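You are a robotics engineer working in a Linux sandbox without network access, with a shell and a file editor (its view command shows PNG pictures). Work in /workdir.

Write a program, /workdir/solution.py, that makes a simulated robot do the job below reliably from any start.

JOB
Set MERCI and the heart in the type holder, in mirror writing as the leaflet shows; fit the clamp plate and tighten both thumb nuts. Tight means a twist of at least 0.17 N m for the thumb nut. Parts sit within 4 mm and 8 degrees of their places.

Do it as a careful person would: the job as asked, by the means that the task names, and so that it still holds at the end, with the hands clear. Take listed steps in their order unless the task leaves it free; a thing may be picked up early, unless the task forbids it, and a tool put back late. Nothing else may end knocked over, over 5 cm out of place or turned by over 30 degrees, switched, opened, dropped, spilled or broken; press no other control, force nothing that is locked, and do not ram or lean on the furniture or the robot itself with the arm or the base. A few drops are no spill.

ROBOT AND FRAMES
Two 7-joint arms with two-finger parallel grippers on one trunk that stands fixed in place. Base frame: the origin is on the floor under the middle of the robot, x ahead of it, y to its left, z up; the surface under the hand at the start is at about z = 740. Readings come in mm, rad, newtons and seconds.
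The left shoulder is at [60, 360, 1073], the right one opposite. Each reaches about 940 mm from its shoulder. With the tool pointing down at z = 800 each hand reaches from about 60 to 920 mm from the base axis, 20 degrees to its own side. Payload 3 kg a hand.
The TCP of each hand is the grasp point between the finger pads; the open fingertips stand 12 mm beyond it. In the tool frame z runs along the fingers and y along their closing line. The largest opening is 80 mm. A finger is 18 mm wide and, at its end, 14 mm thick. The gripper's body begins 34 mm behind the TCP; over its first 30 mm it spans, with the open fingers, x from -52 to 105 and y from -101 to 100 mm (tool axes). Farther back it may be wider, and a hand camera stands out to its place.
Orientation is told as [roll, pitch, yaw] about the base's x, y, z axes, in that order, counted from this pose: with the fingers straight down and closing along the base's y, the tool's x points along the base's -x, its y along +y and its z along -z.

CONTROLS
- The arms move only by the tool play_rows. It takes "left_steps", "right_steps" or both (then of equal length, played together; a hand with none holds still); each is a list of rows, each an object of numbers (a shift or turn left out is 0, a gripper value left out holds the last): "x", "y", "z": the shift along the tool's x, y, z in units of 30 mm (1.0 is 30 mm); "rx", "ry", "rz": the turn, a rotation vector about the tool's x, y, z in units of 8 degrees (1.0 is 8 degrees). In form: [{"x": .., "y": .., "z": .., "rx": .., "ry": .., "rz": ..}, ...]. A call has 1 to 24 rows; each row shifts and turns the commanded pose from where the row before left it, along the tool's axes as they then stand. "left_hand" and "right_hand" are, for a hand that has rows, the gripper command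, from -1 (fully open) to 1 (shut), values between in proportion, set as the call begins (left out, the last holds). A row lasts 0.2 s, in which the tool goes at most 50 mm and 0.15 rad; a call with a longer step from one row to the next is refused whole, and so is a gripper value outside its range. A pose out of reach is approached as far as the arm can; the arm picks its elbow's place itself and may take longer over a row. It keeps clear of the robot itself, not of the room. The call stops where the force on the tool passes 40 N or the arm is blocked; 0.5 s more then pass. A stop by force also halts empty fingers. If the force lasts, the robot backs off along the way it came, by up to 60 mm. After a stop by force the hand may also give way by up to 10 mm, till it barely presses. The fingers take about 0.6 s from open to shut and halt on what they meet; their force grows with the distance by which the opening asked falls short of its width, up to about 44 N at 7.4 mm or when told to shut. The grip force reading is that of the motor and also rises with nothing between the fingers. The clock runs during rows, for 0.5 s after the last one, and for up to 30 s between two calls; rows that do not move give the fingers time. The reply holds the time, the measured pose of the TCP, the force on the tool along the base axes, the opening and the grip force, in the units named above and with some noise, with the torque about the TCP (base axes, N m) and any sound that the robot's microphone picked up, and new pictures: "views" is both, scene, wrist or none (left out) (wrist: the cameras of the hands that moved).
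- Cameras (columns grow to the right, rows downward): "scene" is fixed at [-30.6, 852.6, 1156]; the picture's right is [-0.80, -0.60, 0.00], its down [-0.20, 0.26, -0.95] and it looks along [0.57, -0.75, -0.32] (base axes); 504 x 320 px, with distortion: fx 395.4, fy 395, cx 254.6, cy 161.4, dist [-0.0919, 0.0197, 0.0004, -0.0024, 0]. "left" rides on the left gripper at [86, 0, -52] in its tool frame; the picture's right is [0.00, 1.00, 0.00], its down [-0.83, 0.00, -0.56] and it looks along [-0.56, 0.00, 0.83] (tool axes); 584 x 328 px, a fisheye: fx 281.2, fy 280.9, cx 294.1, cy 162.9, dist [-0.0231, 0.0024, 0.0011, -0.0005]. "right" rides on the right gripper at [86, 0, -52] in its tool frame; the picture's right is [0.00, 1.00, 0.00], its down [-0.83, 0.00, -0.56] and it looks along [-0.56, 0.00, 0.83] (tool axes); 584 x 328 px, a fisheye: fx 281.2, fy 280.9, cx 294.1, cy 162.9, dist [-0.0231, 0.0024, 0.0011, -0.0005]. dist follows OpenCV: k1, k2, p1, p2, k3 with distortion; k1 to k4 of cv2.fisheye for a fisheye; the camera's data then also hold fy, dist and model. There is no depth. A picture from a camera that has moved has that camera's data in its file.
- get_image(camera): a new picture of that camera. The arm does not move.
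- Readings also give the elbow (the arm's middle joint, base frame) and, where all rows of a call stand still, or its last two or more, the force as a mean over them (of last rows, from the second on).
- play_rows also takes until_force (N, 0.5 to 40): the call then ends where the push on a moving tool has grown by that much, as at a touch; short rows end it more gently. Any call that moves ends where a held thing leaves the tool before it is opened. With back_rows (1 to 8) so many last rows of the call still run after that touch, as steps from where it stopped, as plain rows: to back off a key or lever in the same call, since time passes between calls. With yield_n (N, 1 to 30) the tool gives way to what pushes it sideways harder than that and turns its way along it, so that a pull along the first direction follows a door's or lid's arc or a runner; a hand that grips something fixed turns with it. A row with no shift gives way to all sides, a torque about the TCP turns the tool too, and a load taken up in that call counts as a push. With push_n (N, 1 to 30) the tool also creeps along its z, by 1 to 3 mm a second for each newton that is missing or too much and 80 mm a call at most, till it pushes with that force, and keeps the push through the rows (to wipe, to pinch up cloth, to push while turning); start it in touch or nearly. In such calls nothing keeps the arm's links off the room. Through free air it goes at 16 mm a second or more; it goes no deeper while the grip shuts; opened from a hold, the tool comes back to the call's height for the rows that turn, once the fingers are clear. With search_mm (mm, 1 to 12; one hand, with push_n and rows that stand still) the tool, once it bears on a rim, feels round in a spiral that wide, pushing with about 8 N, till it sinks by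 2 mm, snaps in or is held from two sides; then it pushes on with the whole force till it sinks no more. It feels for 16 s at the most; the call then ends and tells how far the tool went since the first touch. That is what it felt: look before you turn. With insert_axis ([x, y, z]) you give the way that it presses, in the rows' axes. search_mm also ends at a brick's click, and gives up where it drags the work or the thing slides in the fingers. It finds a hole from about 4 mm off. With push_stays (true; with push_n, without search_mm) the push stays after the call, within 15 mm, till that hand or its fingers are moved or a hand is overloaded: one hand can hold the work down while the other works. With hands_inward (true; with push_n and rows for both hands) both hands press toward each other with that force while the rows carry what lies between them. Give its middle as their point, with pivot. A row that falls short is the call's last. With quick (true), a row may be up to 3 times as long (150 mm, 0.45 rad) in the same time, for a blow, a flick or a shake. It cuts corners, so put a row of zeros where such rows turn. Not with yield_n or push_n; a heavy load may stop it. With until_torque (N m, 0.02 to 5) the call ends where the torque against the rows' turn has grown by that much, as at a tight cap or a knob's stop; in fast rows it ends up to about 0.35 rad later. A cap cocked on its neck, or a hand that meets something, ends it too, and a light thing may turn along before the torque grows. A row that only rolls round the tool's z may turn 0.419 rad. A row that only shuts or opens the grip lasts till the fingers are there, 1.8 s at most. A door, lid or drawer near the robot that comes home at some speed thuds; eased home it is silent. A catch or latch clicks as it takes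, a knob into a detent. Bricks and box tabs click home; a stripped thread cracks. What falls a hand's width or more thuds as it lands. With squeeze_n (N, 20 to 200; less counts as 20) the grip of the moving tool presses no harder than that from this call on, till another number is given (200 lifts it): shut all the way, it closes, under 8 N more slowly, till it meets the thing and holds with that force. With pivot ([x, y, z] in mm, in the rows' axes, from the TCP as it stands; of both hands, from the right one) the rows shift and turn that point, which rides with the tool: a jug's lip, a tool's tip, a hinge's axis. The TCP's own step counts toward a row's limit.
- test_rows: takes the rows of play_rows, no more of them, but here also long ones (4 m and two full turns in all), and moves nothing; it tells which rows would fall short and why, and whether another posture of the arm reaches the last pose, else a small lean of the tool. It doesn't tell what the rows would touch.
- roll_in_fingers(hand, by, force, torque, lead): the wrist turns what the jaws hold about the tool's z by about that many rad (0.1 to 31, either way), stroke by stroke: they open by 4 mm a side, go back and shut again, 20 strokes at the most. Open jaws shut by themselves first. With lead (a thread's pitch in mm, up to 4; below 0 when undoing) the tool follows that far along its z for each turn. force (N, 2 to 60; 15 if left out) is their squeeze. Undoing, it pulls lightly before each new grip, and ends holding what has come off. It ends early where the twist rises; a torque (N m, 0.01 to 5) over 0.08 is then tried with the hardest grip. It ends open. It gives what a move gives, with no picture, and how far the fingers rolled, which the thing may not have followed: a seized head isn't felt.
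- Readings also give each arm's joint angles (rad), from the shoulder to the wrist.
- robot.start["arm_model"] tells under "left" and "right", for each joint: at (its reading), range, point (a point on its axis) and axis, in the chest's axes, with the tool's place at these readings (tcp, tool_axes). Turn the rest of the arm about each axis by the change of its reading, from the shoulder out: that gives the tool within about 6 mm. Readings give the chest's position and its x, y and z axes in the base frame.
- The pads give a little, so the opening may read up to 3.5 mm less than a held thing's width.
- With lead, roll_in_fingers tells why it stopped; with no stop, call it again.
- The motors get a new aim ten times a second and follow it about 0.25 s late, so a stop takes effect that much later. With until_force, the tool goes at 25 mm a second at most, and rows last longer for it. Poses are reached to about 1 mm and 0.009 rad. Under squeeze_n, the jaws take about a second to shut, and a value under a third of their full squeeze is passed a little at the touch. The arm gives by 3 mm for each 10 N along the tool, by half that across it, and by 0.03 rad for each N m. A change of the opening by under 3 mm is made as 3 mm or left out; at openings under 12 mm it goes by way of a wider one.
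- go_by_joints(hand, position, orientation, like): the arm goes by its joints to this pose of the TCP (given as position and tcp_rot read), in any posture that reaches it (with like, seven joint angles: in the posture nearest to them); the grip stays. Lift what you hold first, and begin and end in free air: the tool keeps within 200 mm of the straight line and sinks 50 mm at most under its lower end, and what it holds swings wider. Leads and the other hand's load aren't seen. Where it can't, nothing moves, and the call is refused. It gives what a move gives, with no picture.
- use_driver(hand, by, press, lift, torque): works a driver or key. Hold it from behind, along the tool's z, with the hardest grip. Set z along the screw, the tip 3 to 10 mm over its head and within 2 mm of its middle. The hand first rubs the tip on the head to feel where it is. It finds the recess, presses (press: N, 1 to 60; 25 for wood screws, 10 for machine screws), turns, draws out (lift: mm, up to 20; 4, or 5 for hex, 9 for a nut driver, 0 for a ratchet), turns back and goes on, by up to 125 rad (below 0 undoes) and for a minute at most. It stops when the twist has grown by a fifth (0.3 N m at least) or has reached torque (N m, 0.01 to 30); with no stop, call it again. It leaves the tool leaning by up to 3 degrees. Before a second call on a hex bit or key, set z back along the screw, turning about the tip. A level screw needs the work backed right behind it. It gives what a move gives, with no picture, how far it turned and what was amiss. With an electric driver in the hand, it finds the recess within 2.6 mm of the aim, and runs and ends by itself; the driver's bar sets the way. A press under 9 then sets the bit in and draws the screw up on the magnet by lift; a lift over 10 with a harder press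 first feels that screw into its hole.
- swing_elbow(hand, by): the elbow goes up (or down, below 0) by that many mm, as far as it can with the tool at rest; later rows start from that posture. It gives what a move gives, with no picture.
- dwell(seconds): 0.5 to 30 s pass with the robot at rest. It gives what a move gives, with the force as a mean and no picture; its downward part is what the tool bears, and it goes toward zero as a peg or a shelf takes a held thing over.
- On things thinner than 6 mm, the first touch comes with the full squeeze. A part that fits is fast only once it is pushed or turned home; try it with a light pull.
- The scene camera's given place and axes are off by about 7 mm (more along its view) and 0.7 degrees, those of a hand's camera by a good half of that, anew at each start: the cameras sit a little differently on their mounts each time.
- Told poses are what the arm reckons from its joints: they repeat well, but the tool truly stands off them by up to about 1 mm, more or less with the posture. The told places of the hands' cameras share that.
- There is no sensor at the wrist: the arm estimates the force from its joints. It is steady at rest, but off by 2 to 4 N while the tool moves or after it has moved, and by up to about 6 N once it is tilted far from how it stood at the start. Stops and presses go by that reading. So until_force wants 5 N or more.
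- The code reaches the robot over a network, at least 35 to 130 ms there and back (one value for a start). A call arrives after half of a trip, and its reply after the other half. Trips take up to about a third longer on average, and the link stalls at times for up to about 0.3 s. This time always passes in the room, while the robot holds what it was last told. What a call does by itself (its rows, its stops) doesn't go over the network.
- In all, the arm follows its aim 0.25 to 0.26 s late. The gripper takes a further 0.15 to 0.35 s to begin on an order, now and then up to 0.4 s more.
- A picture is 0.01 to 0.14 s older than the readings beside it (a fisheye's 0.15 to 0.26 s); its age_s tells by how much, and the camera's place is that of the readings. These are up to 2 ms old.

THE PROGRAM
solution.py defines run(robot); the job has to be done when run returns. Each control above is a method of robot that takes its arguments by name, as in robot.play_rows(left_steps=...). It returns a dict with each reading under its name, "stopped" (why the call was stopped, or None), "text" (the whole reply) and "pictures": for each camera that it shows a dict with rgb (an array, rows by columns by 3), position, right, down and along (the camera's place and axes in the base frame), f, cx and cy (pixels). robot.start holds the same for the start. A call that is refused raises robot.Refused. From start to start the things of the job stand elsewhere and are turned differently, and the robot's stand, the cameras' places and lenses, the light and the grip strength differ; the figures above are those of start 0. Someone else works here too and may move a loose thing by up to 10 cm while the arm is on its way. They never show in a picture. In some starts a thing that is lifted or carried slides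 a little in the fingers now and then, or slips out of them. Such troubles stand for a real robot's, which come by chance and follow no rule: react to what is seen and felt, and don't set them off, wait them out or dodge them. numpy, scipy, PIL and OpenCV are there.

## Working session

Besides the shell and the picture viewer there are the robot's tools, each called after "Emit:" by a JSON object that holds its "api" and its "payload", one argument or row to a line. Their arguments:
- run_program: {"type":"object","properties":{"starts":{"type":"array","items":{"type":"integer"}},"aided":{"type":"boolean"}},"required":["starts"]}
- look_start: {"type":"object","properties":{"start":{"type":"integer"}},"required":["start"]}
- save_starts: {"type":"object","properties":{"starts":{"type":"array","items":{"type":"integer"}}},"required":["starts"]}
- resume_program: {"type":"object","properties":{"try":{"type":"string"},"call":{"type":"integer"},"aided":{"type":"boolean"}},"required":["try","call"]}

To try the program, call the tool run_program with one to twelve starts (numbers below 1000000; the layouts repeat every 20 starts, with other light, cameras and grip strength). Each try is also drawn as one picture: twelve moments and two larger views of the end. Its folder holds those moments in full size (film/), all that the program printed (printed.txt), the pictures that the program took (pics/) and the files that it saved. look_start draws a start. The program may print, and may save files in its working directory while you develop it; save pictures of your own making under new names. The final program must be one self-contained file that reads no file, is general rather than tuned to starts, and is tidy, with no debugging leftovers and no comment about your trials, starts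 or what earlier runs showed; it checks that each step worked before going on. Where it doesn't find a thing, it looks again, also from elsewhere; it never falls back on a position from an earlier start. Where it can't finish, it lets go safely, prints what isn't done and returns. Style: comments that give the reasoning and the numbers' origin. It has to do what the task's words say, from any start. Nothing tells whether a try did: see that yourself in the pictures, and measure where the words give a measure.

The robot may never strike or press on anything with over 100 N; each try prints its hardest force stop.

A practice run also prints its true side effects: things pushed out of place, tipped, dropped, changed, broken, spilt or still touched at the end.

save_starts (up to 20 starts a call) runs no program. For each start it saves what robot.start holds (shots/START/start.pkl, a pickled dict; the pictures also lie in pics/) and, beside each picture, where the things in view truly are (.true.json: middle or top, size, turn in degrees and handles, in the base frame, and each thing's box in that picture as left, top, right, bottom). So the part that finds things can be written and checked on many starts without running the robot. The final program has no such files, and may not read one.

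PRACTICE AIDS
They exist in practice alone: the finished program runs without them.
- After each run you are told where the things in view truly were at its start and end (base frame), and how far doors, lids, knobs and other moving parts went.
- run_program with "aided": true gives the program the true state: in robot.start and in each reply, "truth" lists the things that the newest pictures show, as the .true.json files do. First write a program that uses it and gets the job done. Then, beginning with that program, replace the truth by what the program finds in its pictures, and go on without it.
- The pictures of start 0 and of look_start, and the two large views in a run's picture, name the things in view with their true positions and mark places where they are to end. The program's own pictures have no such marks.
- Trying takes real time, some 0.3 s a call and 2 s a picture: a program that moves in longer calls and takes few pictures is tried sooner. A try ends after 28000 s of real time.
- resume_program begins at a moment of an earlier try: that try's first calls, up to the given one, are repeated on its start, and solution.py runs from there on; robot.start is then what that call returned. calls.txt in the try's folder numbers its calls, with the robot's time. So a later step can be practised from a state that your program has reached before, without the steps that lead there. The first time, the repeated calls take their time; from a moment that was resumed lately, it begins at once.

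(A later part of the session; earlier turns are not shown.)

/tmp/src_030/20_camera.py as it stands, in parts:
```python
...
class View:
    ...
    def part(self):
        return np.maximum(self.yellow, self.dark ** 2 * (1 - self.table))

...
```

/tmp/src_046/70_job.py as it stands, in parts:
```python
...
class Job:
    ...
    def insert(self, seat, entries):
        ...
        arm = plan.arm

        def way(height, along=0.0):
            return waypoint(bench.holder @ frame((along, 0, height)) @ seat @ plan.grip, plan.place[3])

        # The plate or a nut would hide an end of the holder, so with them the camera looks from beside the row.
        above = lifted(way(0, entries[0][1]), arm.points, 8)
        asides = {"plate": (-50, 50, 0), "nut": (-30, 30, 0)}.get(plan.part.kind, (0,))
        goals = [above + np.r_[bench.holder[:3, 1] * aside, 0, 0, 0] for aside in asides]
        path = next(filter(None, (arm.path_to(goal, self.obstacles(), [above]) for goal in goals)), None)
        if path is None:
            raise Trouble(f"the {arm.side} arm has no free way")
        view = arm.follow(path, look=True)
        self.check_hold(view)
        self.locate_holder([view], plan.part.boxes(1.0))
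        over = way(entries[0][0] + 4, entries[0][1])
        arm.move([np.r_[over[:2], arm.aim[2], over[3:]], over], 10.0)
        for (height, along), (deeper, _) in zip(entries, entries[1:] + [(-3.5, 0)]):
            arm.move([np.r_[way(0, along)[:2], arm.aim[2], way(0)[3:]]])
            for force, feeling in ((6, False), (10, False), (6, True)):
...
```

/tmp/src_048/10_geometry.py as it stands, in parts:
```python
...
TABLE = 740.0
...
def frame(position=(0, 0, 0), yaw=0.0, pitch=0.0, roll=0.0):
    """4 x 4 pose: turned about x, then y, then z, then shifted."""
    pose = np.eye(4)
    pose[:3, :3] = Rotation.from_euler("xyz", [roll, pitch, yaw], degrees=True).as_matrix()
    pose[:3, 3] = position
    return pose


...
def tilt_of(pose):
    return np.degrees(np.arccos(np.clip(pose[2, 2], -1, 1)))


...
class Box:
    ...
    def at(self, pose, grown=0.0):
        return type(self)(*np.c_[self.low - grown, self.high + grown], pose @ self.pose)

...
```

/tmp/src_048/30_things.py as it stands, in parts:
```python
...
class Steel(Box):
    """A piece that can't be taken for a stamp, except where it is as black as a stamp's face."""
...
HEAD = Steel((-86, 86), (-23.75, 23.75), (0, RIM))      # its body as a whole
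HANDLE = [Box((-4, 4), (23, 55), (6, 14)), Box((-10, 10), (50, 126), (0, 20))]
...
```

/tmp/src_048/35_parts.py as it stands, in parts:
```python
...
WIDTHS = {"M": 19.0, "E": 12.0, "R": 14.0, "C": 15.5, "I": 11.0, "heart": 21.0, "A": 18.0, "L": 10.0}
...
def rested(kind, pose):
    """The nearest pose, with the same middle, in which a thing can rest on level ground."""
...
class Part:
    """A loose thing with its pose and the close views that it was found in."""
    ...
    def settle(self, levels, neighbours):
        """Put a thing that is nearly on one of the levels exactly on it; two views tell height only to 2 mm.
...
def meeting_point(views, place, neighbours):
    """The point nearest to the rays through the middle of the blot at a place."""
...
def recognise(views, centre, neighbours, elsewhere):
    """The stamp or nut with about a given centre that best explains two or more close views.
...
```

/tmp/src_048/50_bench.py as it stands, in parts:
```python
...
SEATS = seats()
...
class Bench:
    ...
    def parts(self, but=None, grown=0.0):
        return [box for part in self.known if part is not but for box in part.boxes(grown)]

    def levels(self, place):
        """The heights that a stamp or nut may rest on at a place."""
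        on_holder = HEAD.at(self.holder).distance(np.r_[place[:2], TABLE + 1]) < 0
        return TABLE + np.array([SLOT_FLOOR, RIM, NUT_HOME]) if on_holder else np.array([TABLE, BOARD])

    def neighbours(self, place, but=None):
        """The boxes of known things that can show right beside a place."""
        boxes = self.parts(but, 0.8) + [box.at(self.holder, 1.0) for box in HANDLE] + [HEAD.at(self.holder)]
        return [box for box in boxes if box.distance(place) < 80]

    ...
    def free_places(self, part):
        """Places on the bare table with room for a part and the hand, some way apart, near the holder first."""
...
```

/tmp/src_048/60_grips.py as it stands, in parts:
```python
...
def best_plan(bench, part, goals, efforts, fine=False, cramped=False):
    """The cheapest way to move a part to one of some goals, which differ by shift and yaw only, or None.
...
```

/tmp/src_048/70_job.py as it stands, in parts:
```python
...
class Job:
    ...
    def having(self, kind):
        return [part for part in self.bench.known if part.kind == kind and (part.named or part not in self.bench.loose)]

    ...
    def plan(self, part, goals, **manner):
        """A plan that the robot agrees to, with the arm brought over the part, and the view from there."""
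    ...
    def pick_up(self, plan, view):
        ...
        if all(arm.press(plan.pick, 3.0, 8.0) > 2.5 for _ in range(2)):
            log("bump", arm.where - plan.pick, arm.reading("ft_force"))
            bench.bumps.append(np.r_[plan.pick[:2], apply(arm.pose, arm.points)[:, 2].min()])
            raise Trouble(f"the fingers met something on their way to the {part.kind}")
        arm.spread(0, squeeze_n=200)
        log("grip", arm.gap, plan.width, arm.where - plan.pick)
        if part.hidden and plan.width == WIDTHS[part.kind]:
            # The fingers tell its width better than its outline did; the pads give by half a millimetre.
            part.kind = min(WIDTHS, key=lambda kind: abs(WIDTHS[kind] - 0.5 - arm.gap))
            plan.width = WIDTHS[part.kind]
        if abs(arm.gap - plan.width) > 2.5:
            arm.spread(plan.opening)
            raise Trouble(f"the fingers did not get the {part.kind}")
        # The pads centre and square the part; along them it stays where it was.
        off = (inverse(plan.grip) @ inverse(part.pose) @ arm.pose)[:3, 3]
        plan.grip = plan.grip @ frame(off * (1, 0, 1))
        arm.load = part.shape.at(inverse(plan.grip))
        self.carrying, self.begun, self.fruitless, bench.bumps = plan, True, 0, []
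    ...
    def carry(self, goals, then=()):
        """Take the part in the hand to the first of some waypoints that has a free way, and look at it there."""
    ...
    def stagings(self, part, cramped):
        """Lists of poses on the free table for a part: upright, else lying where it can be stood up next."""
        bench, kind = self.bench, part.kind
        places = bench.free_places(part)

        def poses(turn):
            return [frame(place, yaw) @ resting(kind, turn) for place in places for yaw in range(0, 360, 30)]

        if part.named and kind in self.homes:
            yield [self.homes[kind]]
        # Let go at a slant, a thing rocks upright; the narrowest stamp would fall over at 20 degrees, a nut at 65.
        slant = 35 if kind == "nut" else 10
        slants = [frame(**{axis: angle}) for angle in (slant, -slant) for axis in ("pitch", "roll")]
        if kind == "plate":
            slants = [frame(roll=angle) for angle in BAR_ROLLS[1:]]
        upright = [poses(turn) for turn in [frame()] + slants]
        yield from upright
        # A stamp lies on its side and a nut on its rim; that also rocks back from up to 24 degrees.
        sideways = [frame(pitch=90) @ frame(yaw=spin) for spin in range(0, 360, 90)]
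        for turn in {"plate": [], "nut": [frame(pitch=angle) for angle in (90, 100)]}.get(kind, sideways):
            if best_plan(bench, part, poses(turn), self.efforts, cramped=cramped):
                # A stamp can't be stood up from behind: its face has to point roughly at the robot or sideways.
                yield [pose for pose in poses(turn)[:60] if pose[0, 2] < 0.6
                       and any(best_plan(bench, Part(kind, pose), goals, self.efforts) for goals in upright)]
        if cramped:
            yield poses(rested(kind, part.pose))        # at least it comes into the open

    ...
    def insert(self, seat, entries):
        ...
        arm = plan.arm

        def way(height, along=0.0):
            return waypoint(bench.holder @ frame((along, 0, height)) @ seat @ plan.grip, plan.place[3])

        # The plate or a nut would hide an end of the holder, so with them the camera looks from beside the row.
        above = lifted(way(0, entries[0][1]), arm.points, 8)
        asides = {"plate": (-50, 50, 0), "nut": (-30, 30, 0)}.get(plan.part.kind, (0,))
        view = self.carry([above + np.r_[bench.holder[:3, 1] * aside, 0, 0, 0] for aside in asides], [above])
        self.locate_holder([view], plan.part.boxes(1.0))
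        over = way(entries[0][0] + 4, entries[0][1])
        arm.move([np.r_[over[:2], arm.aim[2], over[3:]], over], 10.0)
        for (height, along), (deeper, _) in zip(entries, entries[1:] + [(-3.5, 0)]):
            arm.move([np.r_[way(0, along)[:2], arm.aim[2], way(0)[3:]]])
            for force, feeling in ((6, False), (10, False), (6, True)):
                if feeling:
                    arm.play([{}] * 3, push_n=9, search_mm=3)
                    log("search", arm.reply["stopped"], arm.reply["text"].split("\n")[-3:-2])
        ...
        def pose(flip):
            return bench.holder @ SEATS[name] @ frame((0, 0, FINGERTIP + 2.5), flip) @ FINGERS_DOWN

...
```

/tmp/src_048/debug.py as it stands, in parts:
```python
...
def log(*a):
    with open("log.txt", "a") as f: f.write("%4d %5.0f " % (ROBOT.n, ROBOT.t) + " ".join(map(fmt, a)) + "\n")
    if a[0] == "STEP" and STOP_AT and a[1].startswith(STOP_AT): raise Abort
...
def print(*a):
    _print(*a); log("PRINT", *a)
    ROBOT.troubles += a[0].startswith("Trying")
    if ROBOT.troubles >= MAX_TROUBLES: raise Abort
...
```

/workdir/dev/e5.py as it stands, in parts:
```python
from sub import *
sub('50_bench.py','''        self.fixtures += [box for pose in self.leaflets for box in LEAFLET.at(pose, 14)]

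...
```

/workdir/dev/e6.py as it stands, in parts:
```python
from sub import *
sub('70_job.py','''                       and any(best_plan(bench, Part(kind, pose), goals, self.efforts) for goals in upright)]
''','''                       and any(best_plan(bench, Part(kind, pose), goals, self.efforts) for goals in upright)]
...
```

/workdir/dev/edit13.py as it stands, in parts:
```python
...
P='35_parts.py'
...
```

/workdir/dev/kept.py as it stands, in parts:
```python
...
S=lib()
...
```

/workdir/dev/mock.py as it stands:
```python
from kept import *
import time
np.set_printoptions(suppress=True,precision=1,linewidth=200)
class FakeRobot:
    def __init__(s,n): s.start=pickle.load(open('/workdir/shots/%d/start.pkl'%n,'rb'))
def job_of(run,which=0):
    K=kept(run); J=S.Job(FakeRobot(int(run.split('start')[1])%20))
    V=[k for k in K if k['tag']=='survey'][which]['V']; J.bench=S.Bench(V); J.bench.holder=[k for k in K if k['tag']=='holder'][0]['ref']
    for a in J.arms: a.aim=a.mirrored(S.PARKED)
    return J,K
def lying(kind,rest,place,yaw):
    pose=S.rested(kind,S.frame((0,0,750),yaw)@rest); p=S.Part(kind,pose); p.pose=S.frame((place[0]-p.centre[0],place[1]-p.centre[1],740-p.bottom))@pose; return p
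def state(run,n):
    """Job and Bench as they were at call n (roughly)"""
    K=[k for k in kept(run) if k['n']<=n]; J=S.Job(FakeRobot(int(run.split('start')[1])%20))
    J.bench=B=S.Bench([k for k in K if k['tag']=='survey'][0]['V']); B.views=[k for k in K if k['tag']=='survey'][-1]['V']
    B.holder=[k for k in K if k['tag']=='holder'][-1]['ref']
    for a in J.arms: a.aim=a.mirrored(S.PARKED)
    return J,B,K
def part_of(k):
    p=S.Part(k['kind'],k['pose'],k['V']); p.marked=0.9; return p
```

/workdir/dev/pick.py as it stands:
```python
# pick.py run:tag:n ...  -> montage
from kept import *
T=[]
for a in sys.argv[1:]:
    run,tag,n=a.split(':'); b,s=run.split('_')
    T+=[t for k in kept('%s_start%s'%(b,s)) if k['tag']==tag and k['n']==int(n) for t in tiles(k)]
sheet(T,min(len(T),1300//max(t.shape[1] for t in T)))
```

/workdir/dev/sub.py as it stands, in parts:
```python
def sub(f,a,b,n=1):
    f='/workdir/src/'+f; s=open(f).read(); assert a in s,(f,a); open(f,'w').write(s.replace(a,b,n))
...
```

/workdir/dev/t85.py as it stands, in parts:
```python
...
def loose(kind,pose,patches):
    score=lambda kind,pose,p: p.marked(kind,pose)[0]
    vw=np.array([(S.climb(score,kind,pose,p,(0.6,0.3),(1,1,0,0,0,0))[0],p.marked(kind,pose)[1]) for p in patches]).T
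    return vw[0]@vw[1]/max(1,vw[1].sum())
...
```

View /workdir/runs/049_start127/film.png

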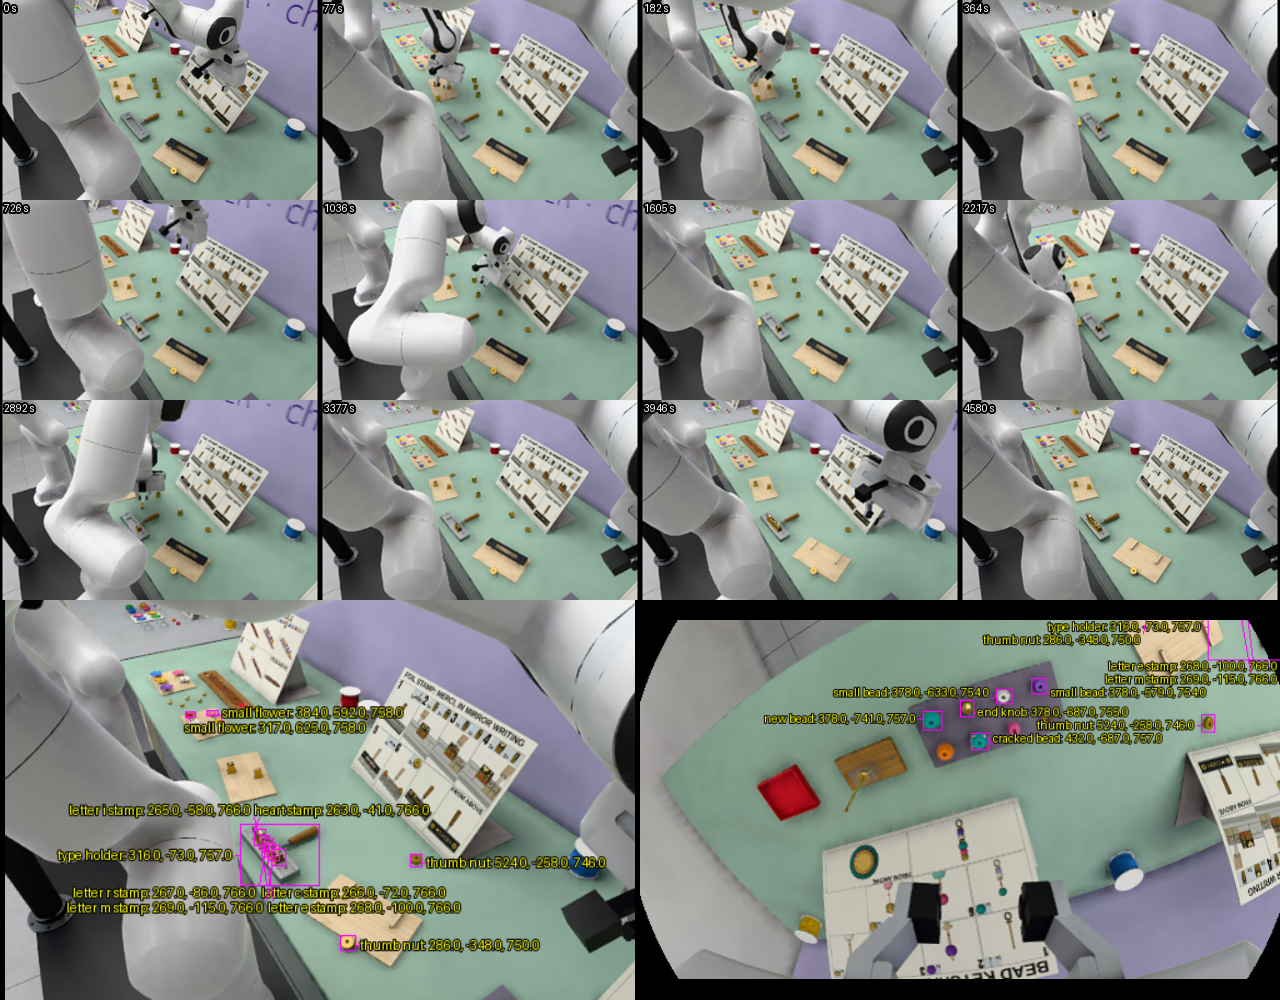

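```bash
cd /workdir && awk '$1>=1155 && $1<=1420' runs/049_start127/log.txt | grep -v "in place\|neighbour\|unwind\|swing\|False 0.00" | cut -c1-220 | tail -n +18 | head -50; grep -h -A1 "^.\{11\}grip 1[0-4]" runs/0[34]*/log.txt | grep "grip 1[0-4]" | awk '{print $5, $4}' | sort | uniq -c | awk '{printf "%s:%s x%s  ", $2,$3,$1}'
```

```text
1220  2846 hold R 0.45 [0.1 0.5 0.0 -0.0 -0.0 0.0] 12.60
1222  2847 hold R 0.46 [-0.1 0.1 0.0 -0.0 -0.0 0.0] 12.60
1236  2875 examine [358.0 22.0 752.0] E True 0.87 0.00 0.91 [356.7 21.1 751.1] -29.32 98.05
1236  2875 plan E {'cramped': False} right [355.8 19.5 753.3 240.7 -2.0 0.0] [357.2 20.7 754.5 240.0 -10.0 -0.0] [0.0 2.5 15.2]
1238  2893 last look E True 0.91 0.00 0.90 [-0.3 -0.1 -0.5 0.0 0.0 0.0]
1241  2899 grip 12.60 12.00 [0.2 -0.0 -0.1 -0.2 0.1 -0.1]
1243  2901 hold R 0.48 [-0.3 0.6 0.0 -0.0 -0.0 0.0] 12.60
1245  2903 hold R 0.48 [-0.1 0.0 0.0 -0.0 -0.0 -0.0] 12.60
1258  2929 examine [358.0 22.0 752.0] E True 0.85 0.00 0.88 [356.9 20.4 751.1] -29.32 98.05
1258  2929 PRINT Trying to set the stamp E: the E could not be brought into a good grip.
1294  2984 find holder 0.70 0.86 [266.1 -76.9 740.0] -85.52
1317  3023 STEP set the stamp E
1317  3023 plan E {'cramped': False} right [356.0 18.8 753.3 60.7 2.0 -0.0] [459.2 -30.3 754.5 60.0 10.0 0.0] [0.0 2.5 15.2]
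1320  3040 last look E True 0.89 -0.01 0.96 [-0.9 0.2 1.1 0.0 2.4 -0.3]
1323  3046 grip 12.60 12.00 [-0.2 0.7 0.6 -0.1 -0.1 0.0]
1325  3048 hold R 0.44 [-1.0 0.5 0.0 0.0 0.0 -0.0] 12.60
1327  3050 hold R 0.49 [-0.1 0.1 0.0 0.0 0.0 -0.0] 12.60
1341  3074 examine [460.0 -29.0 752.0] E True 0.78 0.53 0.81 [459.7 -31.9 751.8] 153.13 93.56
1341  3074 plan E {'cramped': False} left [457.4 -37.0 762.4 -118.4 49.5 -2.0] [465.0 -20.4 762.5 -120.0 -34.0 0.0] [-0.0 -11.0 18.8]
1344  3082 last look E True 0.89 0.00 0.85 [0.1 0.1 -1.4 -0.1 2.5 0.2]
1347  3088 grip 12.00 12.00 [0.2 -0.7 -0.1 0.2 -0.2 0.1]
1348  3088 INJECTED DROP E [457.8 -36.2 810.8] holder frame [-25.6 194.2 70.8]
1350  3091    stopped: play_rows injected drop
1350  3091 miss injected drop [-0.4 -0.3 -0.5 0.2 -0.2 0.1] [458.2 -35.9 811.3 -120.9 49.5 -2.0] [89.5 47.0 -36.2 106.1 -18.7 61.2 -49.9]
1350  3091 PRINT Trying to set the stamp E: the left arm was injected drop.
1387  3141 find holder 0.73 0.83 [266.1 -76.6 740.0] -85.51
1419  3200 examine [421.0 -11.0 750.0] E True 0.85 0.60 0.92 [423.8 -11.8 746.0] -113.30 90.00
1419  3200 STEP set the stamp E
1419  3200 plan E {'cramped': False} left [422.8 -23.2 756.0 -95.2 42.0 -0.0] [352.9 43.8 767.6 -120.0 -38.0 0.0] [-10.0 0.0 25.2]
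10.87:10.10 x3  10.87:10.20 x2  10.87:10.30 x1  11.00:10.40 x1  11.00:11.10 x1  11.00:11.90 x1  11.11:10.20 x2  11.11:10.30 x1  12.00:11.40 x1  12.00:11.50 x1  12.00:11.70 x2  12.00:11.80 x2  12.00:12.00 x1  12.00:12.10 x1  12.00:12.50 x1  12.00:12.60 x5  12.00:13.30 x1  14.00:13.20 x1  14.00:13.30 x1  14.00:13.40 x2  14.00:13.50 x1  14.00:13.60 x1  14.00:13.70 x1  14.00:14.80 x1  15.50:14.70 x2  15.50:14.80 x1  15.50:14.90 x1  40.00:10.70 x1  
```

```bash
cd /workdir/dev && python3 pick.py 049_127:examine:224 049_127:examine:273 049_127:hold:282 049_127:examine:403 049_127:examine:1168 049_127:hold:1176 049_127:examine:1191
```

```text
(no output)
```

View /workdir/pics/m1.png

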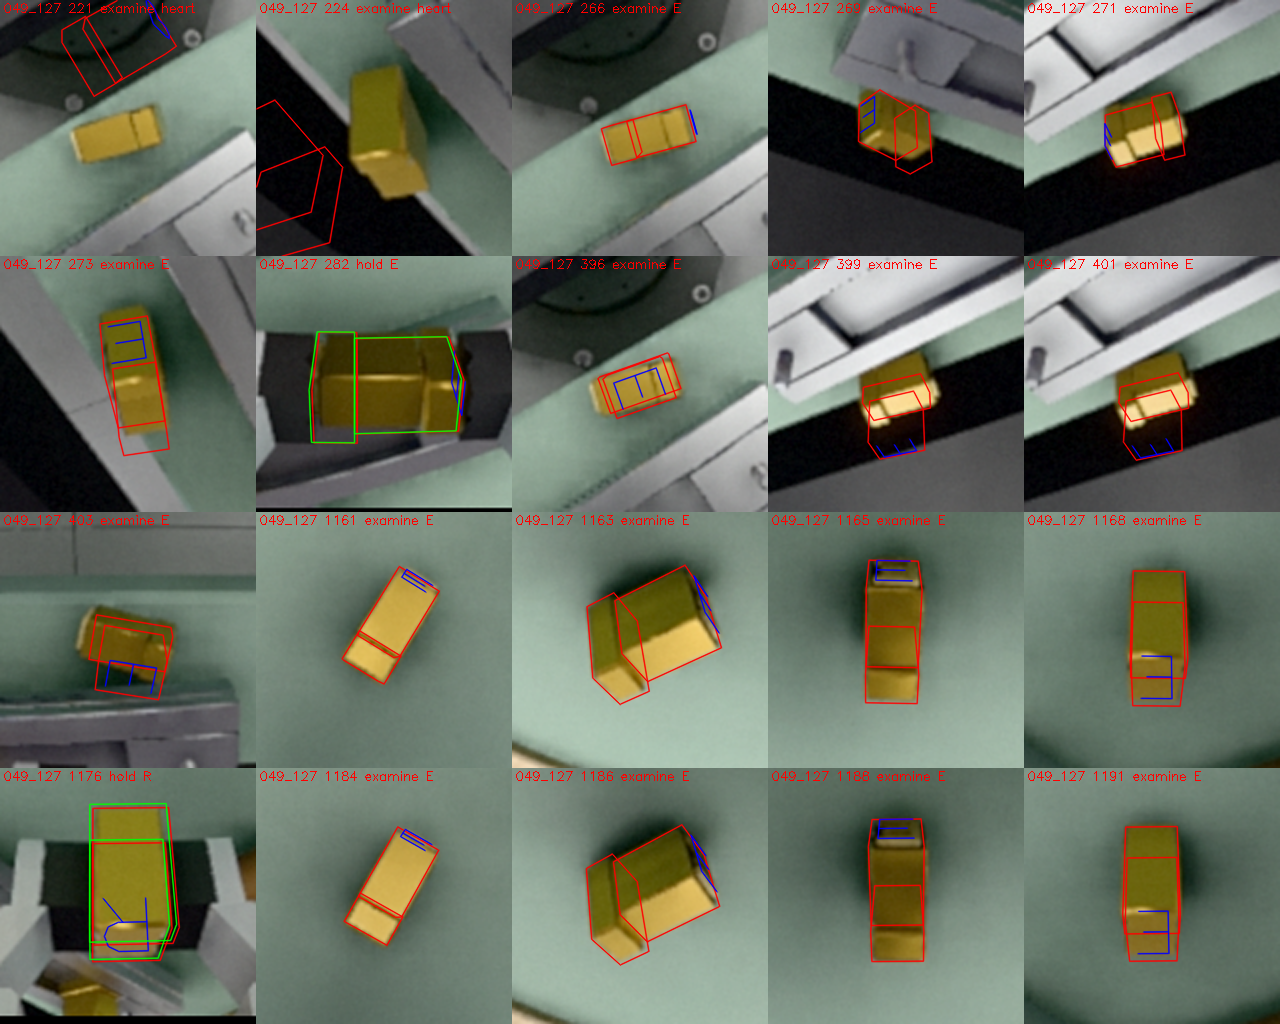

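```bash
cd /workdir/dev && python3 - <<'E'
from sub import *
sub('50_bench.py','''        """The boxes of known things that can show right beside a place."""
        boxes = self.parts(but, 0.8) + [box.at(self.holder, 1.0) for box in HANDLE] + [HEAD.at(self.holder)]
''','''        """The boxes of known things that can show right beside a place; one is the dark beyond the table's edge."""
        boxes = self.parts(but, 0.8) + [box.at(self.holder, 1.0) for box in HANDLE] + [HEAD.at(self.holder)]
        boxes.append(Steel((-1000, self.front + 5), (-1500, 1500), (0, TABLE - 1)))
''')
sub('70_job.py','''        view = self.carry([above + np.r_[bench.holder[:3, 1] * aside, 0, 0, 0] for aside in asides], [above])
''','''        goals = [above + np.r_[bench.holder[:3, 1] * aside, 0, 0, 0] for aside in asides]
        # Nothing is held near the table's edge without need.
        view = self.carry(sorted(goals, key=lambda goal: max(0, bench.front + 130 - goal[0])), [above])
''')
sub('70_job.py','''            part.kind = min(WIDTHS, key=lambda kind: abs(WIDTHS[kind] - 0.5 - arm.gap))
''','''            part.kind = min(WIDTHS, key=lambda kind: abs(WIDTHS[kind] - 0.5 - arm.gap) + 2 * len(self.having(kind)))
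''')
E
cd .. && ./build.sh && cd dev && cat data.py | head -30 && cat > t91.py <<'E'
from mock import *
run='049_start127'
J,B,K=state(run,1200)
print('front',B.front)
B.fitted={'M':S.Part('M',B.holder@S.SEATS['M'])}
for k in K:
    if k['tag']=='examine' and k['ref'][0,3]<230:
        V=k['V']; spot=k['ref'][:3,3]; nb=B.neighbours(spot)
        T=[t for v in V for t in v.truth or [] if 'letter e' in t['name']]
        p=S.recognise(V,S.meeting_point(V,spot,nb),nb,[x for x in S.WIDTHS if x!='E']); f=p.settle(B.levels(p.centre),nb)
        print(k['n'],len(V),p.kind,f,'%.2f %.2f %.2f'%(p.likeness,p.marked,p.edges),T and p.centre-T[0]['centre'],'%.0f'%S.tilt_of(p.pose),p.pose[:3,2],T and {a:T[0][a] for a in T[0] if a in('tilt','yaw')})
E
python3 t91.py
```

```text
2367 solution.py
import pickle,glob,sys,numpy as np,cv2
np.set_printoptions(suppress=True,linewidth=200,precision=2)
RUNS={int(f.split('start')[1].split('/')[0]):f for f in ['/workdir/runs/006_start0/data.pkl']+sorted(glob.glob('/workdir/runs/014_*/data.pkl'))}
def load(s): return pickle.load(open(RUNS[s],'rb'))
def sheet(T,cols,f='/workdir/pics/m1.png'):
    h=max(i.shape[0] for i in T); w=max(i.shape[1] for i in T); rows=(len(T)+cols-1)//cols
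    M=np.zeros((rows*h,cols*w,3),np.uint8)
    for k,i in enumerate(T): M[k//cols*h:k//cols*h+i.shape[0],k%cols*w:k%cols*w+i.shape[1]]=i if i.ndim==3 else i[...,None]
    cv2.imwrite(f,M)
def bgr(l): return np.ascontiguousarray(l['reply']['pictures'][l['side']]['rgb'][:,:,::-1])
def label(im,t): cv2.putText(im,t,(3,12),0,0.42,(0,0,255)); return im
def lib(files=('10_geometry','20_camera','25_fit','30_things','35_parts','40_arm','50_bench','60_grips','70_job')):
    import types,os
    m=types.ModuleType('sol')
    for f in files:
        p='/workdir/src/%s.py'%f
        if os.path.exists(p): exec(compile(open(p).read(),p,'exec'),m.__dict__)
    return m
def tool_of(S,r,side):
    roll,pitch,yaw=np.degrees(r[side+'_tcp_rot']); return S.tool_frame(np.r_[r[side+'_position'],yaw,pitch,roll])
def views_of(S,d):
    eyes={s:S.Eye(tool_of(S,d['start'],s),d['start']['pictures'][s]) for s in ('left','right')}
    V=[]
    for l in d['log']:
        s=l['side']; r=l['reply']
        v=S.View(eyes[s],tool_of(S,r,s),r[s+'_finger_gap'],r['pictures'][s]); v.name=l['name']; v.side=s; v.truth=r.get('truth',[]); V.append(v)
    return eyes,V
def draw(S,v,items,k=2,crop=None,gamma=0.8):
    im=(255*(v.rgb[:,:,::-1]/255.)**gamma).astype(np.uint8); o=np.zeros(2)
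    if crop is not None:
front 204.0
224 2 E False 0.85 0.00 0.71 [-0.6  0.9 -1.8] 180 [ 0.  0. -1.] {'yaw': 167.0, 'tilt': 99}
273 4 E True 0.88 0.00 0.83 [ 0.  -0.3  0.1] 98 [-0.2 -1.  -0.1] {'yaw': 167.0, 'tilt': 99}
333 4 E True 0.88 0.00 0.84 [ 0.4 -0.4  0.1] 98 [-0.2 -1.  -0.1] {'yaw': 165.0, 'tilt': 99}
403 4 E True 0.85 0.00 0.80 [-0.3 -0.7  0.1] 98 [-0.2 -1.  -0.1] {'yaw': 166.0, 'tilt': 99}
500 4 E True 0.86 0.00 0.84 [-0.4 -0.3  0.1] 98 [-0.3 -1.  -0.1] {'yaw': 166.0, 'tilt': 99}
628 4 E True 0.83 0.00 0.61 [-0.5 -0.5  2.3] 85 [0.2 1.  0.1] {'yaw': 166.0, 'tilt': 99}
799 4 E True 0.85 0.00 0.81 [-0.4 -0.4  0.1] 98 [-0.2 -1.  -0.1] {'yaw': 166.0, 'tilt': 99}
974 4 E True 0.86 0.00 0.80 [-0.3 -0.   0.1] 98 [-0.2 -1.  -0.1] {'yaw': 166.0, 'tilt': 99}
1145 4 E True 0.87 0.00 0.86 [ 0.2 -0.3  0.1] 98 [-0.3 -1.  -0.1] {'yaw': 166.0, 'tilt': 99}
```

```bash
cd /workdir/dev && cat > t92.py <<'E'
from mock import *
run='049_start127'
J,B,K=state(run,1191)
B.fitted={'M':S.Part('M',B.holder@S.SEATS['M'])}
seen={}
for k in K:
    if k['tag']=='examine' and k['n']<170 and k['kind']!='M' and k['kind']!='E':
        p=part_of(k); B.loose.append(p)
k=[k for k in K if k['tag']=='examine'][-1]; p=part_of(k); p.marked=0; B.loose.append(p)
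print(p.kind,p.centre,p.pose[:3,2])
for i,goals in enumerate(J.stagings(p,False)):
    t0=time.time(); plan=S.best_plan(B,p,goals,J.efforts)
    print(i,len(goals),plan and (plan.arm.side,plan.pick,plan.place,plan.goal[:3,2]),'%.1f'%(time.time()-t0))
    if plan:
        for name,pose in (('goal',plan.goal),('rested',S.rested(p.kind,plan.goal))):
            q=S.Part(p.kind,pose); q.pose=S.frame((0,0,740-q.bottom))@q.pose
            for j,g in enumerate(list(J.stagings(p,False))[:0] or [x for _,x in zip(range(5),J.stagings(p,False))]):
                pl=S.best_plan(B,q,g,J.efforts)
                print('    from',name,j,pl and (pl.arm.side,pl.pick,pl.place))
        break
E
python3 t92.py
```

```text
E [356.7  19.7 751.1] [-0.5 -0.9 -0.1]
0 120 None 0.1
1 120 None 0.0
2 120 None 0.1
3 120 None 0.0
4 120 None 0.0
5 38 ('left', array([355.8,  18.2, 757.9, -29.3,  -0. ,   8. ]), array([456.6, -32.6, 759. , -30. ,   0. ,   0. ]), array([-0.5, -0.9,  0. ])) 0.6
    from goal 0 ('left', array([ 453. ,  -38.9,  768. , -300. ,  -38. ,    0. ]), array([ 426. , -191. ,  761.8, -180. ,   52. ,    0. ]))
    from goal 1 ('left', array([ 453. ,  -38.9,  768. , -300. ,  -38. ,    0. ]), array([ 441.8,  125.8,  762.5, -107.5,   50.9,   16. ]))
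    from goal 2 ('left', array([ 451.5,  -41.5,  762. , -120. ,   42. ,   -0. ]), array([ 362. ,   28.9,  768.2, -120. ,  -38. ,    0. ]))
    from goal 3 ('left', array([ 453. ,  -38.9,  768. , -300. ,  -38. ,    0. ]), array([ 437.8,  129.8,  762.5, -162.5,   50.9,  -16. ]))
    from goal 4 None
    from rested 0 None
    from rested 1 None
    from rested 2 ('left', array([ 455.6,  -34.5,  767.8, -300. ,  -38. ,    0. ]), array([ 425.3, -191. ,  759.1, -180. ,   50. ,    0. ]))
    from rested 3 None
    from rested 4 None
```

```bash
cd /workdir/dev && python3 - <<'E'
from sub import *
sub('70_job.py','''        sideways = [frame(pitch=90) @ frame(yaw=spin) for spin in range(0, 360, 90)]
''','''        sideways = [rested(kind, frame(pitch=90) @ frame(yaw=spin)) for spin in range(0, 360, 90)]
''')
E
python3 t92.py; cat > t93.py <<'E'
# from every way of lying: how many stagings till the stamp stands?
from mock import *
run=sys.argv[1]
J,B,K=state(run,170)
B.loose=[part_of(k) for k in K if k['tag']=='examine'][1:]
rng=np.random.default_rng(int(sys.argv[2]))
for kind in S.WORD:
  for name,rest in (('side',S.frame(pitch=90)),('back',S.frame(roll=90)),('front',S.frame(roll=-90)),('face',S.frame(roll=180))):
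    places=B.free_places(S.Part(kind,S.frame())); place=places[rng.integers(min(6,len(places)))]
    p=lying(kind,rest,place,rng.uniform(0,360)); steps=[]; t0=time.time()
    for i in range(6):
        B.loose.append(p); plan=None
        for cramped in (False,True):
            for j,goals in enumerate(J.stagings(p,cramped)):
                plan=S.best_plan(B,p,goals,J.efforts,cramped=cramped)
                if plan: break
            if plan: break
        B.loose.pop()
        if not plan: steps.append('STUCK'); break
        q=S.Part(kind,S.rested(kind,plan.goal)); q.pose=S.frame((0,0,740-q.bottom))@q.pose; p=q
        steps.append('%d%s:%.0f'%(j,'c'*cramped,S.tilt_of(p.pose)))
        if S.tilt_of(p.pose)<1: break
    print(kind,name,steps,'%.0fs'%(time.time()-t0),flush=True)
E
(python3 t93.py 049_start127 1 > /tmp/a.txt &  python3 t93.py 049_start110 2 > /tmp/b.txt; wait); paste /tmp/a.txt /tmp/b.txt | column -t -s$'\t'
```

```text
E [356.7  19.7 751.1] [-0.5 -0.9 -0.1]
0 120 None 0.1
1 120 None 0.0
2 120 None 0.1
3 120 None 0.0
4 120 None 0.0
5 32 ('right', array([362.7,  30.4, 753.3,  60.7,   2. ,  -0. ]), array([463.2, -21.3, 753.3,  60. ,   2. ,   0. ]), array([-0.5, -0.9, -0.1])) 0.6
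    from goal 0 None
    from goal 1 None
    from goal 2 ('left', array([ 455.6,  -34.5,  767.8, -300. ,  -38. ,    0. ]), array([ 425.3, -191. ,  759.1, -180. ,   50. ,    0. ]))
    from goal 3 None
    from goal 4 None
    from rested 0 None
    from rested 1 None
    from rested 2 ('left', array([ 455.6,  -34.5,  767.8, -300. ,  -38. ,    0. ]), array([ 425.3, -191. ,  759.1, -180. ,   50. ,    0. ]))
    from rested 3 None
    from rested 4 Nonebash: column: command not found
```

```bash
paste /tmp/a.txt /tmp/b.txt
```

```text
M side ['5:90', '0:0'] 17s	M side ['0:0'] 2s
M back ['2:0'] 2s	M back ['5:98', '2:0'] 16s
M front ['5:98', '4:0'] 19s	M front ['4:0'] 2s
M face ['5:98', '2:0'] 14s	M face ['5:98', '2:0'] 16s
E side ['5:90', '1:0'] 17s	E side ['5:90', '0:0'] 19s
E back ['2:0'] 2s	E back ['2:0'] 2s
E front ['4:0'] 2s	E front ['4:0'] 2s
E face ['5:98', '2:0'] 15s	E face ['5:98', '2:0'] 14s
R side ['1:0'] 2s	R side ['5:90', '0:0'] 18s
R back ['2:0'] 2s	R back ['5:98', '2:0'] 16s
R front ['4:0'] 2s	R front ['4:0'] 1s
R face ['5:98', '2:0'] 13s	R face ['5:98', '2:0'] 11s
C side ['5:90', '0:0'] 16s	C side ['5:90', '1:0'] 16s
C back ['5:98', '2:0'] 14s	C back ['2:0'] 2s
C front ['5:98', '4:0'] 16s	C front ['4:0'] 1s
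C face ['5:98', '2:0'] 13s	C face ['5c:98', '2:0'] 14s
I side ['5:90', '1:0'] 20s	I side ['5:90', '0:0'] 22s
I back ['5:98', '2:0'] 18s	I back ['2:0'] 2s
I front ['5:98', '2:0'] 16s	I front ['2:0'] 1s
I face ['5:98', '2:0'] 16s	I face ['5:98', '2:0'] 18s
heart side ['0:0'] 1s	heart side ['5:90', '0:0'] 17s
heart back ['5:98', '2:0'] 14s	heart back ['5:98', '2:0'] 14s
heart front ['4:0'] 1s	heart front ['4:0'] 2s
heart face ['5:98', '4:0'] 13s	heart face ['5:98', '2:0'] 13s
```

```bash
cd /workdir && f() { grep -v "in place\|neighbour\|unwind\|swing\|test:\|False 0.00" runs/$1/log.txt | grep -B$3 -A$4 -m1 "$2" | cut -c1-190; echo; }; f 049_start110 "not all stamps" 8 22; f 048_start103 "not all stamps" 6 8; f 049_start106 "did not go in" 16 8; f 049_start112 "met something" 8 6; f 049_start127 "met something" 5 6
```

```text
 227   414 examine [493.0 256.0 750.0] E True 0.86 0.68 0.86 [494.5 258.2 746.0] -45.78 90.00
 227   414 STEP set the stamp E
 227   414 plan E {'cramped': False} right [499.5 258.4 755.0 2.5 -14.0 -0.0] [361.5 32.3 755.0 120.0 -14.0 0.0] [-9.0 0.0 18.8]
 230   433 last look E True 0.86 0.68 0.87 [0.0 0.0 0.0 0.0 0.0 0.0]
 233   439 grip 17.20 18.00 [0.9 0.1 0.9 0.2 -0.3 0.2]
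 235   441 hold E 0.80 [-0.6 -0.1 0.1 0.0 -0.0 -0.0] 17.20
 238   447 hold E 0.74 [-0.4 0.3 0.1 0.0 0.0 0.0] 17.20
 256   484 examine [364.0 28.0 746.0] E False 0.84 0.75 0.74 [364.1 28.2 745.2] 132.62 79.36
 256   484 PRINT Trying to set the stamp E: not all stamps and nuts were found.
 290   532 find holder 0.82 0.96 [407.5 131.8 740.0] -161.71
 304   564 examine [370.0 22.0 750.0] E False 0.81 0.82 0.67 [364.5 27.5 743.6] 123.17 78.77
 322   625 examine [374.1 360.8 759.8] A False 0.06 0.88 0.53 [374.8 359.3 760.8] -89.77 6.03
 330   644 examine [511.1 -81.2 745.5] nut False 0.25 0.00 0.24 [511.6 -81.8 743.9] 8.63 90.00
 349   687 PRINT Trying to set the stamp E: not all stamps and nuts were found.
 383   735 find holder 0.81 0.95 [408.2 132.0 740.0] -161.75
 412   793 examine [364.0 25.0 750.0] E True 0.89 0.00 0.88 [364.3 27.5 746.0] 22.39 90.00
 412   793 STEP set the stamp E
 412   793 plan E {'cramped': False} right [359.2 36.1 756.0 300.8 -30.0 0.0] [521.0 -207.1 766.2 -30.0 50.0 0.0] [-10.0 0.0 23.8]
 416   806 last look E True 0.88 0.92 0.86 [0.0 -0.1 -0.8 0.8 0.0 0.0]
 419   812 grip 17.20 18.00 [-0.1 0.2 -0.2 -0.0 0.2 0.2]
 421   814 hold E 0.86 [-0.7 -0.0 -0.0 0.0 -0.0 -0.0] 17.20
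 425   829 hold E 0.98 [-0.2 -0.0 0.0 0.0 -0.0 -0.0] 17.20
 433   839 examine [514.0 -203.0 754.6] E True 0.75 0.88 0.93 [515.7 -203.2 753.8] 151.22 0.00
 433   839 plan E {'fine': True} right [519.6 -205.3 764.8 -28.8 -0.0 -0.0] [396.3 128.1 776.7 18.3 0.0 0.0] [-4.5 0.0 24.8]
 435   843 last look E True 0.86 0.95 0.93 [0.0 0.0 0.0 0.0 -0.0 -2.5]
 438   848 grip 17.20 18.00 [0.4 0.7 -0.1 0.2 -0.1 0.0]
 440   850 hold E 0.86 [-0.9 -0.1 0.1 0.0 -0.0 -0.0] 17.20
 442   854 hold E 0.88 [-0.1 -0.1 0.1 0.0 -0.0 -0.0] 17.20
 442   854 holder 0.74 [-0.2 0.1 -0.0 0.0 -0.0 -0.0]
 445   860 press E 6 29.00 -1.14 [-0.9 0.0 8.3] [1.2 -3.5 -0.6]
 447   863 press E 6 7.50 -0.24 [-0.9 0.1 -0.2] [2.6 -1.3 3.0]

 237   405 plan E {'cramped': False} right [577.6 -427.0 755.8 115.8 -1.4 -3.7] [582.4 -425.4 756.0 120.0 -4.0 0.0] [0.0 4.0 14.5]
 239   425 last look E True 0.89 0.00 0.86 [2.7 -0.2 -1.6 0.0 0.8 -0.1]
 242   431 grip 28.90 29.00 [0.4 -0.2 -0.4 -0.1 -0.1 0.2]
 244   433 hold E 0.88 [-0.4 -0.3 0.1 -0.0 -0.0 0.0] 28.90
 246   434 hold E 0.86 [-0.2 -0.0 0.1 -0.0 -0.0 0.0] 28.90
 258   456 examine [583.0 -425.0 752.0] E False 0.80 0.34 0.45 [581.9 -424.4 748.5] 114.52 66.15
 258   456 PRINT Trying to set the stamp E: not all stamps and nuts were found.
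 293   505 find holder 0.76 0.95 [425.4 -135.8 740.0] -94.21
 302   527 examine [580.0 -425.0 750.0] E True 0.71 0.69 0.54 [578.6 -426.3 751.9] -60.40 94.11
 302   527 STEP set the stamp E
 302   527 plan E {'cramped': False} right [590.1 -419.5 755.3 29.2 5.9 -3.4] [333.7 -163.2 754.5 30.0 10.0 0.0] [0.0 2.5 0.2]
 305   554 last look E True 0.87 0.00 0.77 [0.3 -0.1 -1.2 0.0 0.8 -0.1]
 308   560 grip 12.50 12.00 [0.0 0.6 0.1 0.1 0.0 -0.1]
 310   563 hold E 0.83 [0.9 -0.0 0.0 0.0 -0.0 -0.0] 12.50
 312   567 hold E 0.83 [-0.1 0.1 0.0 0.0 -0.0 0.0] 12.50

 243   428 last look E True 0.93 0.00 0.88 [-0.0 -0.0 0.6 0.0 0.0 -0.0]
 246   434 grip 17.00 18.00 [-0.9 0.4 -0.1 0.0 -0.0 -0.2]
 248   436 hold E 0.80 [-0.4 0.2 -0.0 -0.0 -0.0 -0.0] 17.00
 250   441 hold E 0.83 [1.1 -0.4 0.0 0.0 0.0 -0.0] 17.00
 260   461 examine [328.0 -371.0 754.6] E True 0.81 0.71 0.84 [329.4 -372.8 753.8] -59.69 0.00
 260   461 plan E {'fine': True} left [327.1 -368.9 764.8 -59.7 -0.0 0.0] [360.2 -95.1 776.7 -107.2 -0.0 -0.0] [-4.5 0.0 24.8]
 268   478 last look E True 0.92 0.90 0.93 [-0.5 -0.2 0.0 0.0 0.0 1.6]
 271   483 grip 17.50 18.00 [-1.4 -0.5 -1.4 -0.3 0.0 -0.0]
 273   486 hold E 0.81 [-0.2 -0.0 0.0 0.0 -0.0 0.0] 17.50
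 276   491 hold E 0.58 [0.5 -0.1 -0.0 -0.0 -0.0 0.0] 17.50
 276   491 holder 0.79 [0.7 -0.1 -0.0 -0.0 -0.0 -0.2]
 279   497 press E 6 29.00 -1.11 [-0.1 -0.4 8.4] [1.7 -0.2 0.8]
 281   499 press E 6 7.50 3.49 [0.5 -0.4 3.5] [-0.4 0.3 1.1]
 282   501 press E 10 7.50 3.49 [0.1 -0.1 3.5] [-0.1 0.6 1.1]
 283   518 search None ['the left tool went since the first touch: [3.7, 0.4, -0.1]']
 284   520 press E 6 7.50 3.49 [-0.9 3.2 3.5] [-3.3 3.8 3.1]
 284   520 PRINT Trying to set the stamp E: the E did not go in.
 325   580 find holder 0.67 0.93 [366.3 -86.4 740.0] -107.99
 333   600 examine [331.0 -371.0 750.0] E True 0.82 0.66 0.91 [330.0 -373.1 753.8] -57.01 0.00
 333   600 STEP set the stamp E
 333   600 plan E {'fine': True} right [326.8 -368.1 763.3 123.0 -10.0 0.0] [363.0 -96.9 775.2 72.0 -10.0 0.0] [-6.0 0.0 23.2]
 336   606 last look E True 0.87 0.74 0.92 [0.3 -0.2 -0.0 0.0 0.0 0.0]
 339   612 grip 17.90 18.00 [0.3 0.4 -0.4 -0.2 -0.1 0.1]
 341   614 hold E 0.83 [-0.9 -0.1 0.0 0.0 -0.0 -0.0] 17.90
 343   617 hold E 0.82 [0.1 0.0 0.1 0.0 -0.0 -0.0] 17.90

 386   660 miss stopped in row 4 (right hand): the held thing left the tool; the commanded pose is now the measured one [-1.8 -0.1 -0.5 0.2 -0.1 0.2] [302.6 265.4 813.1 143.9 0.0 -0.0] [49.2
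 386   660 PRINT Trying to set the stamp I: the right arm was stopped in row 4 (right hand): the held thing left the tool; the commanded pose is now the measured one.
 420   705 find holder 0.82 0.84 [382.8 76.8 740.0] 93.41
 429   730 examine [295.0 262.0 750.0] I True 0.74 0.77 0.96 [298.7 267.5 753.8] 144.42 0.00
 429   730 STEP set the stamp I
 429   730 plan I {'fine': True} right [294.6 270.4 764.8 -35.6 -0.0 0.0] [384.5 47.8 776.7 93.4 0.0 -0.0] [-5.0 0.0 24.8]
 438   748 last look I True 0.87 0.94 0.89 [0.0 -0.0 0.0 -0.0 -0.0 -0.8]
 442   754 bump [2.5 -0.2 -1.1 -0.1 0.0 -0.2] [1.0 0.2 0.5]
 442   754 PRINT Trying to set the stamp I: the fingers met something on their way to the I.
 477   802 find holder 0.92 0.87 [382.9 76.4 740.0] 93.24
 486   828 examine [301.0 271.0 750.0] I True 0.77 0.85 0.89 [298.8 267.9 753.8] -37.44 0.00
 486   828 STEP set the stamp I
 486   828 plan I {'fine': True} right [302.8 264.9 764.8 142.6 0.0 -0.0] [384.5 47.4 776.7 93.2 0.0 -0.0] [-5.0 0.0 24.8]
 492   843 last look I True 0.81 0.70 0.88 [-0.1 0.2 -0.0 -0.0 -0.0 1.6]
 495   848 grip 17.20 18.00 [-0.4 -0.6 -0.5 0.1 -0.0 0.0]

 100   211 examine [436.0 304.0 750.0] I True 0.85 0.87 0.86 [440.2 305.3 745.5] 88.36 90.00
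 100   211 STEP set the stamp M
 100   211 plan M {'fine': True} right [490.7 126.7 770.3 117.0 10.0 -0.0] [268.5 -106.1 782.2 94.5 10.0 0.0] [-3.0 0.0 30.2]
 105   224 last look M True 0.84 0.85 0.92 [1.4 -0.3 0.0 0.0 0.0 0.8]
 108   228 bump [1.8 0.1 1.7 -0.1 -0.3 0.1] [-0.4 0.0 2.6]
 108   228 PRINT Trying to set the stamp M: the fingers met something on their way to the M.
 142   275 find holder 0.72 0.84 [266.2 -76.6 740.0] -85.56
 146   283 examine [490.0 124.0 750.0] M True 0.72 0.81 0.83 [492.3 122.9 753.8] -63.81 0.00
 146   283 STEP set the stamp M
 146   283 plan M {'fine': True} left [491.8 123.8 774.3 -63.8 0.0 0.0] [268.6 -108.0 786.2 -85.6 0.0 -0.0] [-1.0 0.0 34.2]
 152   297 last look M True 0.88 0.92 0.92 [-0.8 0.2 -0.0 -0.0 0.0 0.8]
 155   302 grip 17.10 18.00 [-0.2 -0.4 0.9 0.2 0.1 0.1]
```

```bash
cd /workdir && python3 - <<'E'
import glob,re,numpy as np
E=[];B=[];P=[]
for f in sorted(glob.glob('runs/0[34]*/log.txt')):
    for l in open(f):
        w=l.split()
        if len(w)>3 and w[2] in('grip','bump'):
            v=[[float(x) for x in s.split()] for s in re.findall(r'\[([^\]]*)\]',l)]
            (E if w[2]=='grip' else B).append(v[0][:3]+([v[1][2],f.split('/')[1]] if w[2]=='bump' else []))
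        if len(w)>3 and w[2]=='press' and w[4]=='6':
            v=[[float(x) for x in s.split()] for s in re.findall(r'\[([^\]]*)\]',l)]
            P.append((w[3],float(w[5]),float(w[6]),*v[0][:2]))
E=np.array(E); n=np.linalg.norm(E,axis=1); print(len(E),np.percentile(n,[50,75,90,95,99]).round(2))
for b in B: print(b)
for kind in ('plate','nut','heart','E'):
    for h in sorted({p[1] for p in P if p[0]==kind}):
        Q=np.array([p[2:] for p in P if p[0]==kind and p[1]==h]); print(kind,h,len(Q),'short>2:',(Q[:,0]>2).sum(),'std',Q[:,1:].std(0).round(2))
E
```

```text
1048 [0.78 1.05 1.42 1.77 2.28]
[2.7, -0.5, 0.8, 0.3, '030_start46']
[-0.4, 0.3, 2.5, -1.6, '030_start50']
[-2.6, 1.5, 1.0, 1.2, '030_start52']
[3.2, 0.7, -0.6, 0.8, '032_start59']
[-1.6, 0.7, 2.2, -0.3, '038_start70']
[-2.6, -0.1, -1.2, 1.8, '042_start75']
[3.3, -0.8, -1.2, -0.3, '043_start78']
[0.5, -2.3, 5.3, 2.4, '044_start80']
[-0.0, -2.2, 4.7, 3.8, '045_start80']
[-2.8, 0.3, -0.5, 0.9, '045_start87']
[0.1, 0.1, 3.9, -0.3, '045_start87']
[1.5, 0.4, 3.0, 1.3, '045_start87']
[0.3, -0.5, 3.9, 2.3, '045_start87']
[1.4, 0.2, 2.2, 5.5, '045_start87']
[0.0, 0.1, 3.7, -2.2, '045_start87']
[-1.6, 0.8, 3.9, 0.1, '046_start88']
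[1.3, 0.2, 13.6, -0.2, '046_start92']
[-2.7, 0.7, -1.2, 0.3, '047_start107']
[-0.0, -0.2, 2.7, 3.7, '047_start94']
[-2.1, -0.8, -1.3, 1.0, '048_start101']
[0.0, -0.0, 2.5, 1.0, '048_start102']
[2.5, -0.2, -1.1, 0.5, '049_start112']
[1.8, 0.1, 1.7, 2.6, '049_start127']
plate 15.5 57 short>2: 3 std [0.43 0.43]
plate 21.5 57 short>2: 3 std [0.4  0.37]
nut 4.0 104 short>2: 15 std [1.67 0.53]
heart 7.5 77 short>2: 5 std [1.04 0.64]
heart 29.0 75 short>2: 0 std [0.42 0.39]
E 7.5 78 short>2: 3 std [0.52 0.48]
E 29.0 77 short>2: 0 std [0.4  0.34]
```

```bash
cd /workdir/dev && cat bench_rec.py; python3 pick.py 049_110:examine:256 049_110:examine:304 048_103:examine:258 046_84:examine:150
```

```text
# bench_rec.py make | run PART NPARTS OUT : recognition of stored hard cases against the truth
from mock import *
cv2.setNumThreads(1)
def boxes(k):
    out=[]
    for l,h,p in k['boxes']:
        size=np.array(h)-np.array(l)
        out.append((S.Steel if abs(size[2]-6.6)<0.01 or size[0]>170 else S.Box)(*np.c_[l,h],p))
    return out
def kind_of(t): n=t['name']; return 'nut' if 'nut' in n else 'heart' if 'heart' in n else n[7].upper()
def cases():
    seen=set()
    for r in ('025','026','027','028','029','030','031','032','038','042','043'):
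        for k in kept(r):
            if k['tag']!='examine': continue
            c=k['ref'][:3,3]
            T=[t for v in k['views'] for t in (v.get('truth') or []) if ('stamp' in t['name'] or 'nut' in t['name']) and np.hypot(*(np.array(t['centre'])-c)[:2])<16]
            if not T: continue
            t=min(T,key=lambda t:np.linalg.norm(t['centre']-c))
            if t['tilt']<5 or t['centre'][2]>775: continue
            key=(k['run'],tuple(t['centre']),k['n']//100)
            if key in seen: continue
            seen.add(key); yield k,t
if __name__=='__main__':
    part,n,out=int(sys.argv[1]),int(sys.argv[2]),sys.argv[3]; R=[]
    for i,(k,t) in enumerate(cases()):
        if i%n!=part: continue
        V=k['V']; nb=boxes(k); t0=time.time()
        c=S.meeting_point(V,k['ref'][:3,3],nb); p=S.recognise(V,c,nb); f=p.settle([740,746],nb)
        R.append(dict(run=k['run'],n=k['n'],views=len(V),true=kind_of(t),tc=t['centre'],tt=t['tilt'],kind=p.kind,found=f,c=p.centre,tilt=S.tilt_of(p.pose),named=p.named,e=p.edges,l=p.likeness,m=p.marked,t=time.time()-t0))
    pickle.dump(R,open(out,'wb'))
```

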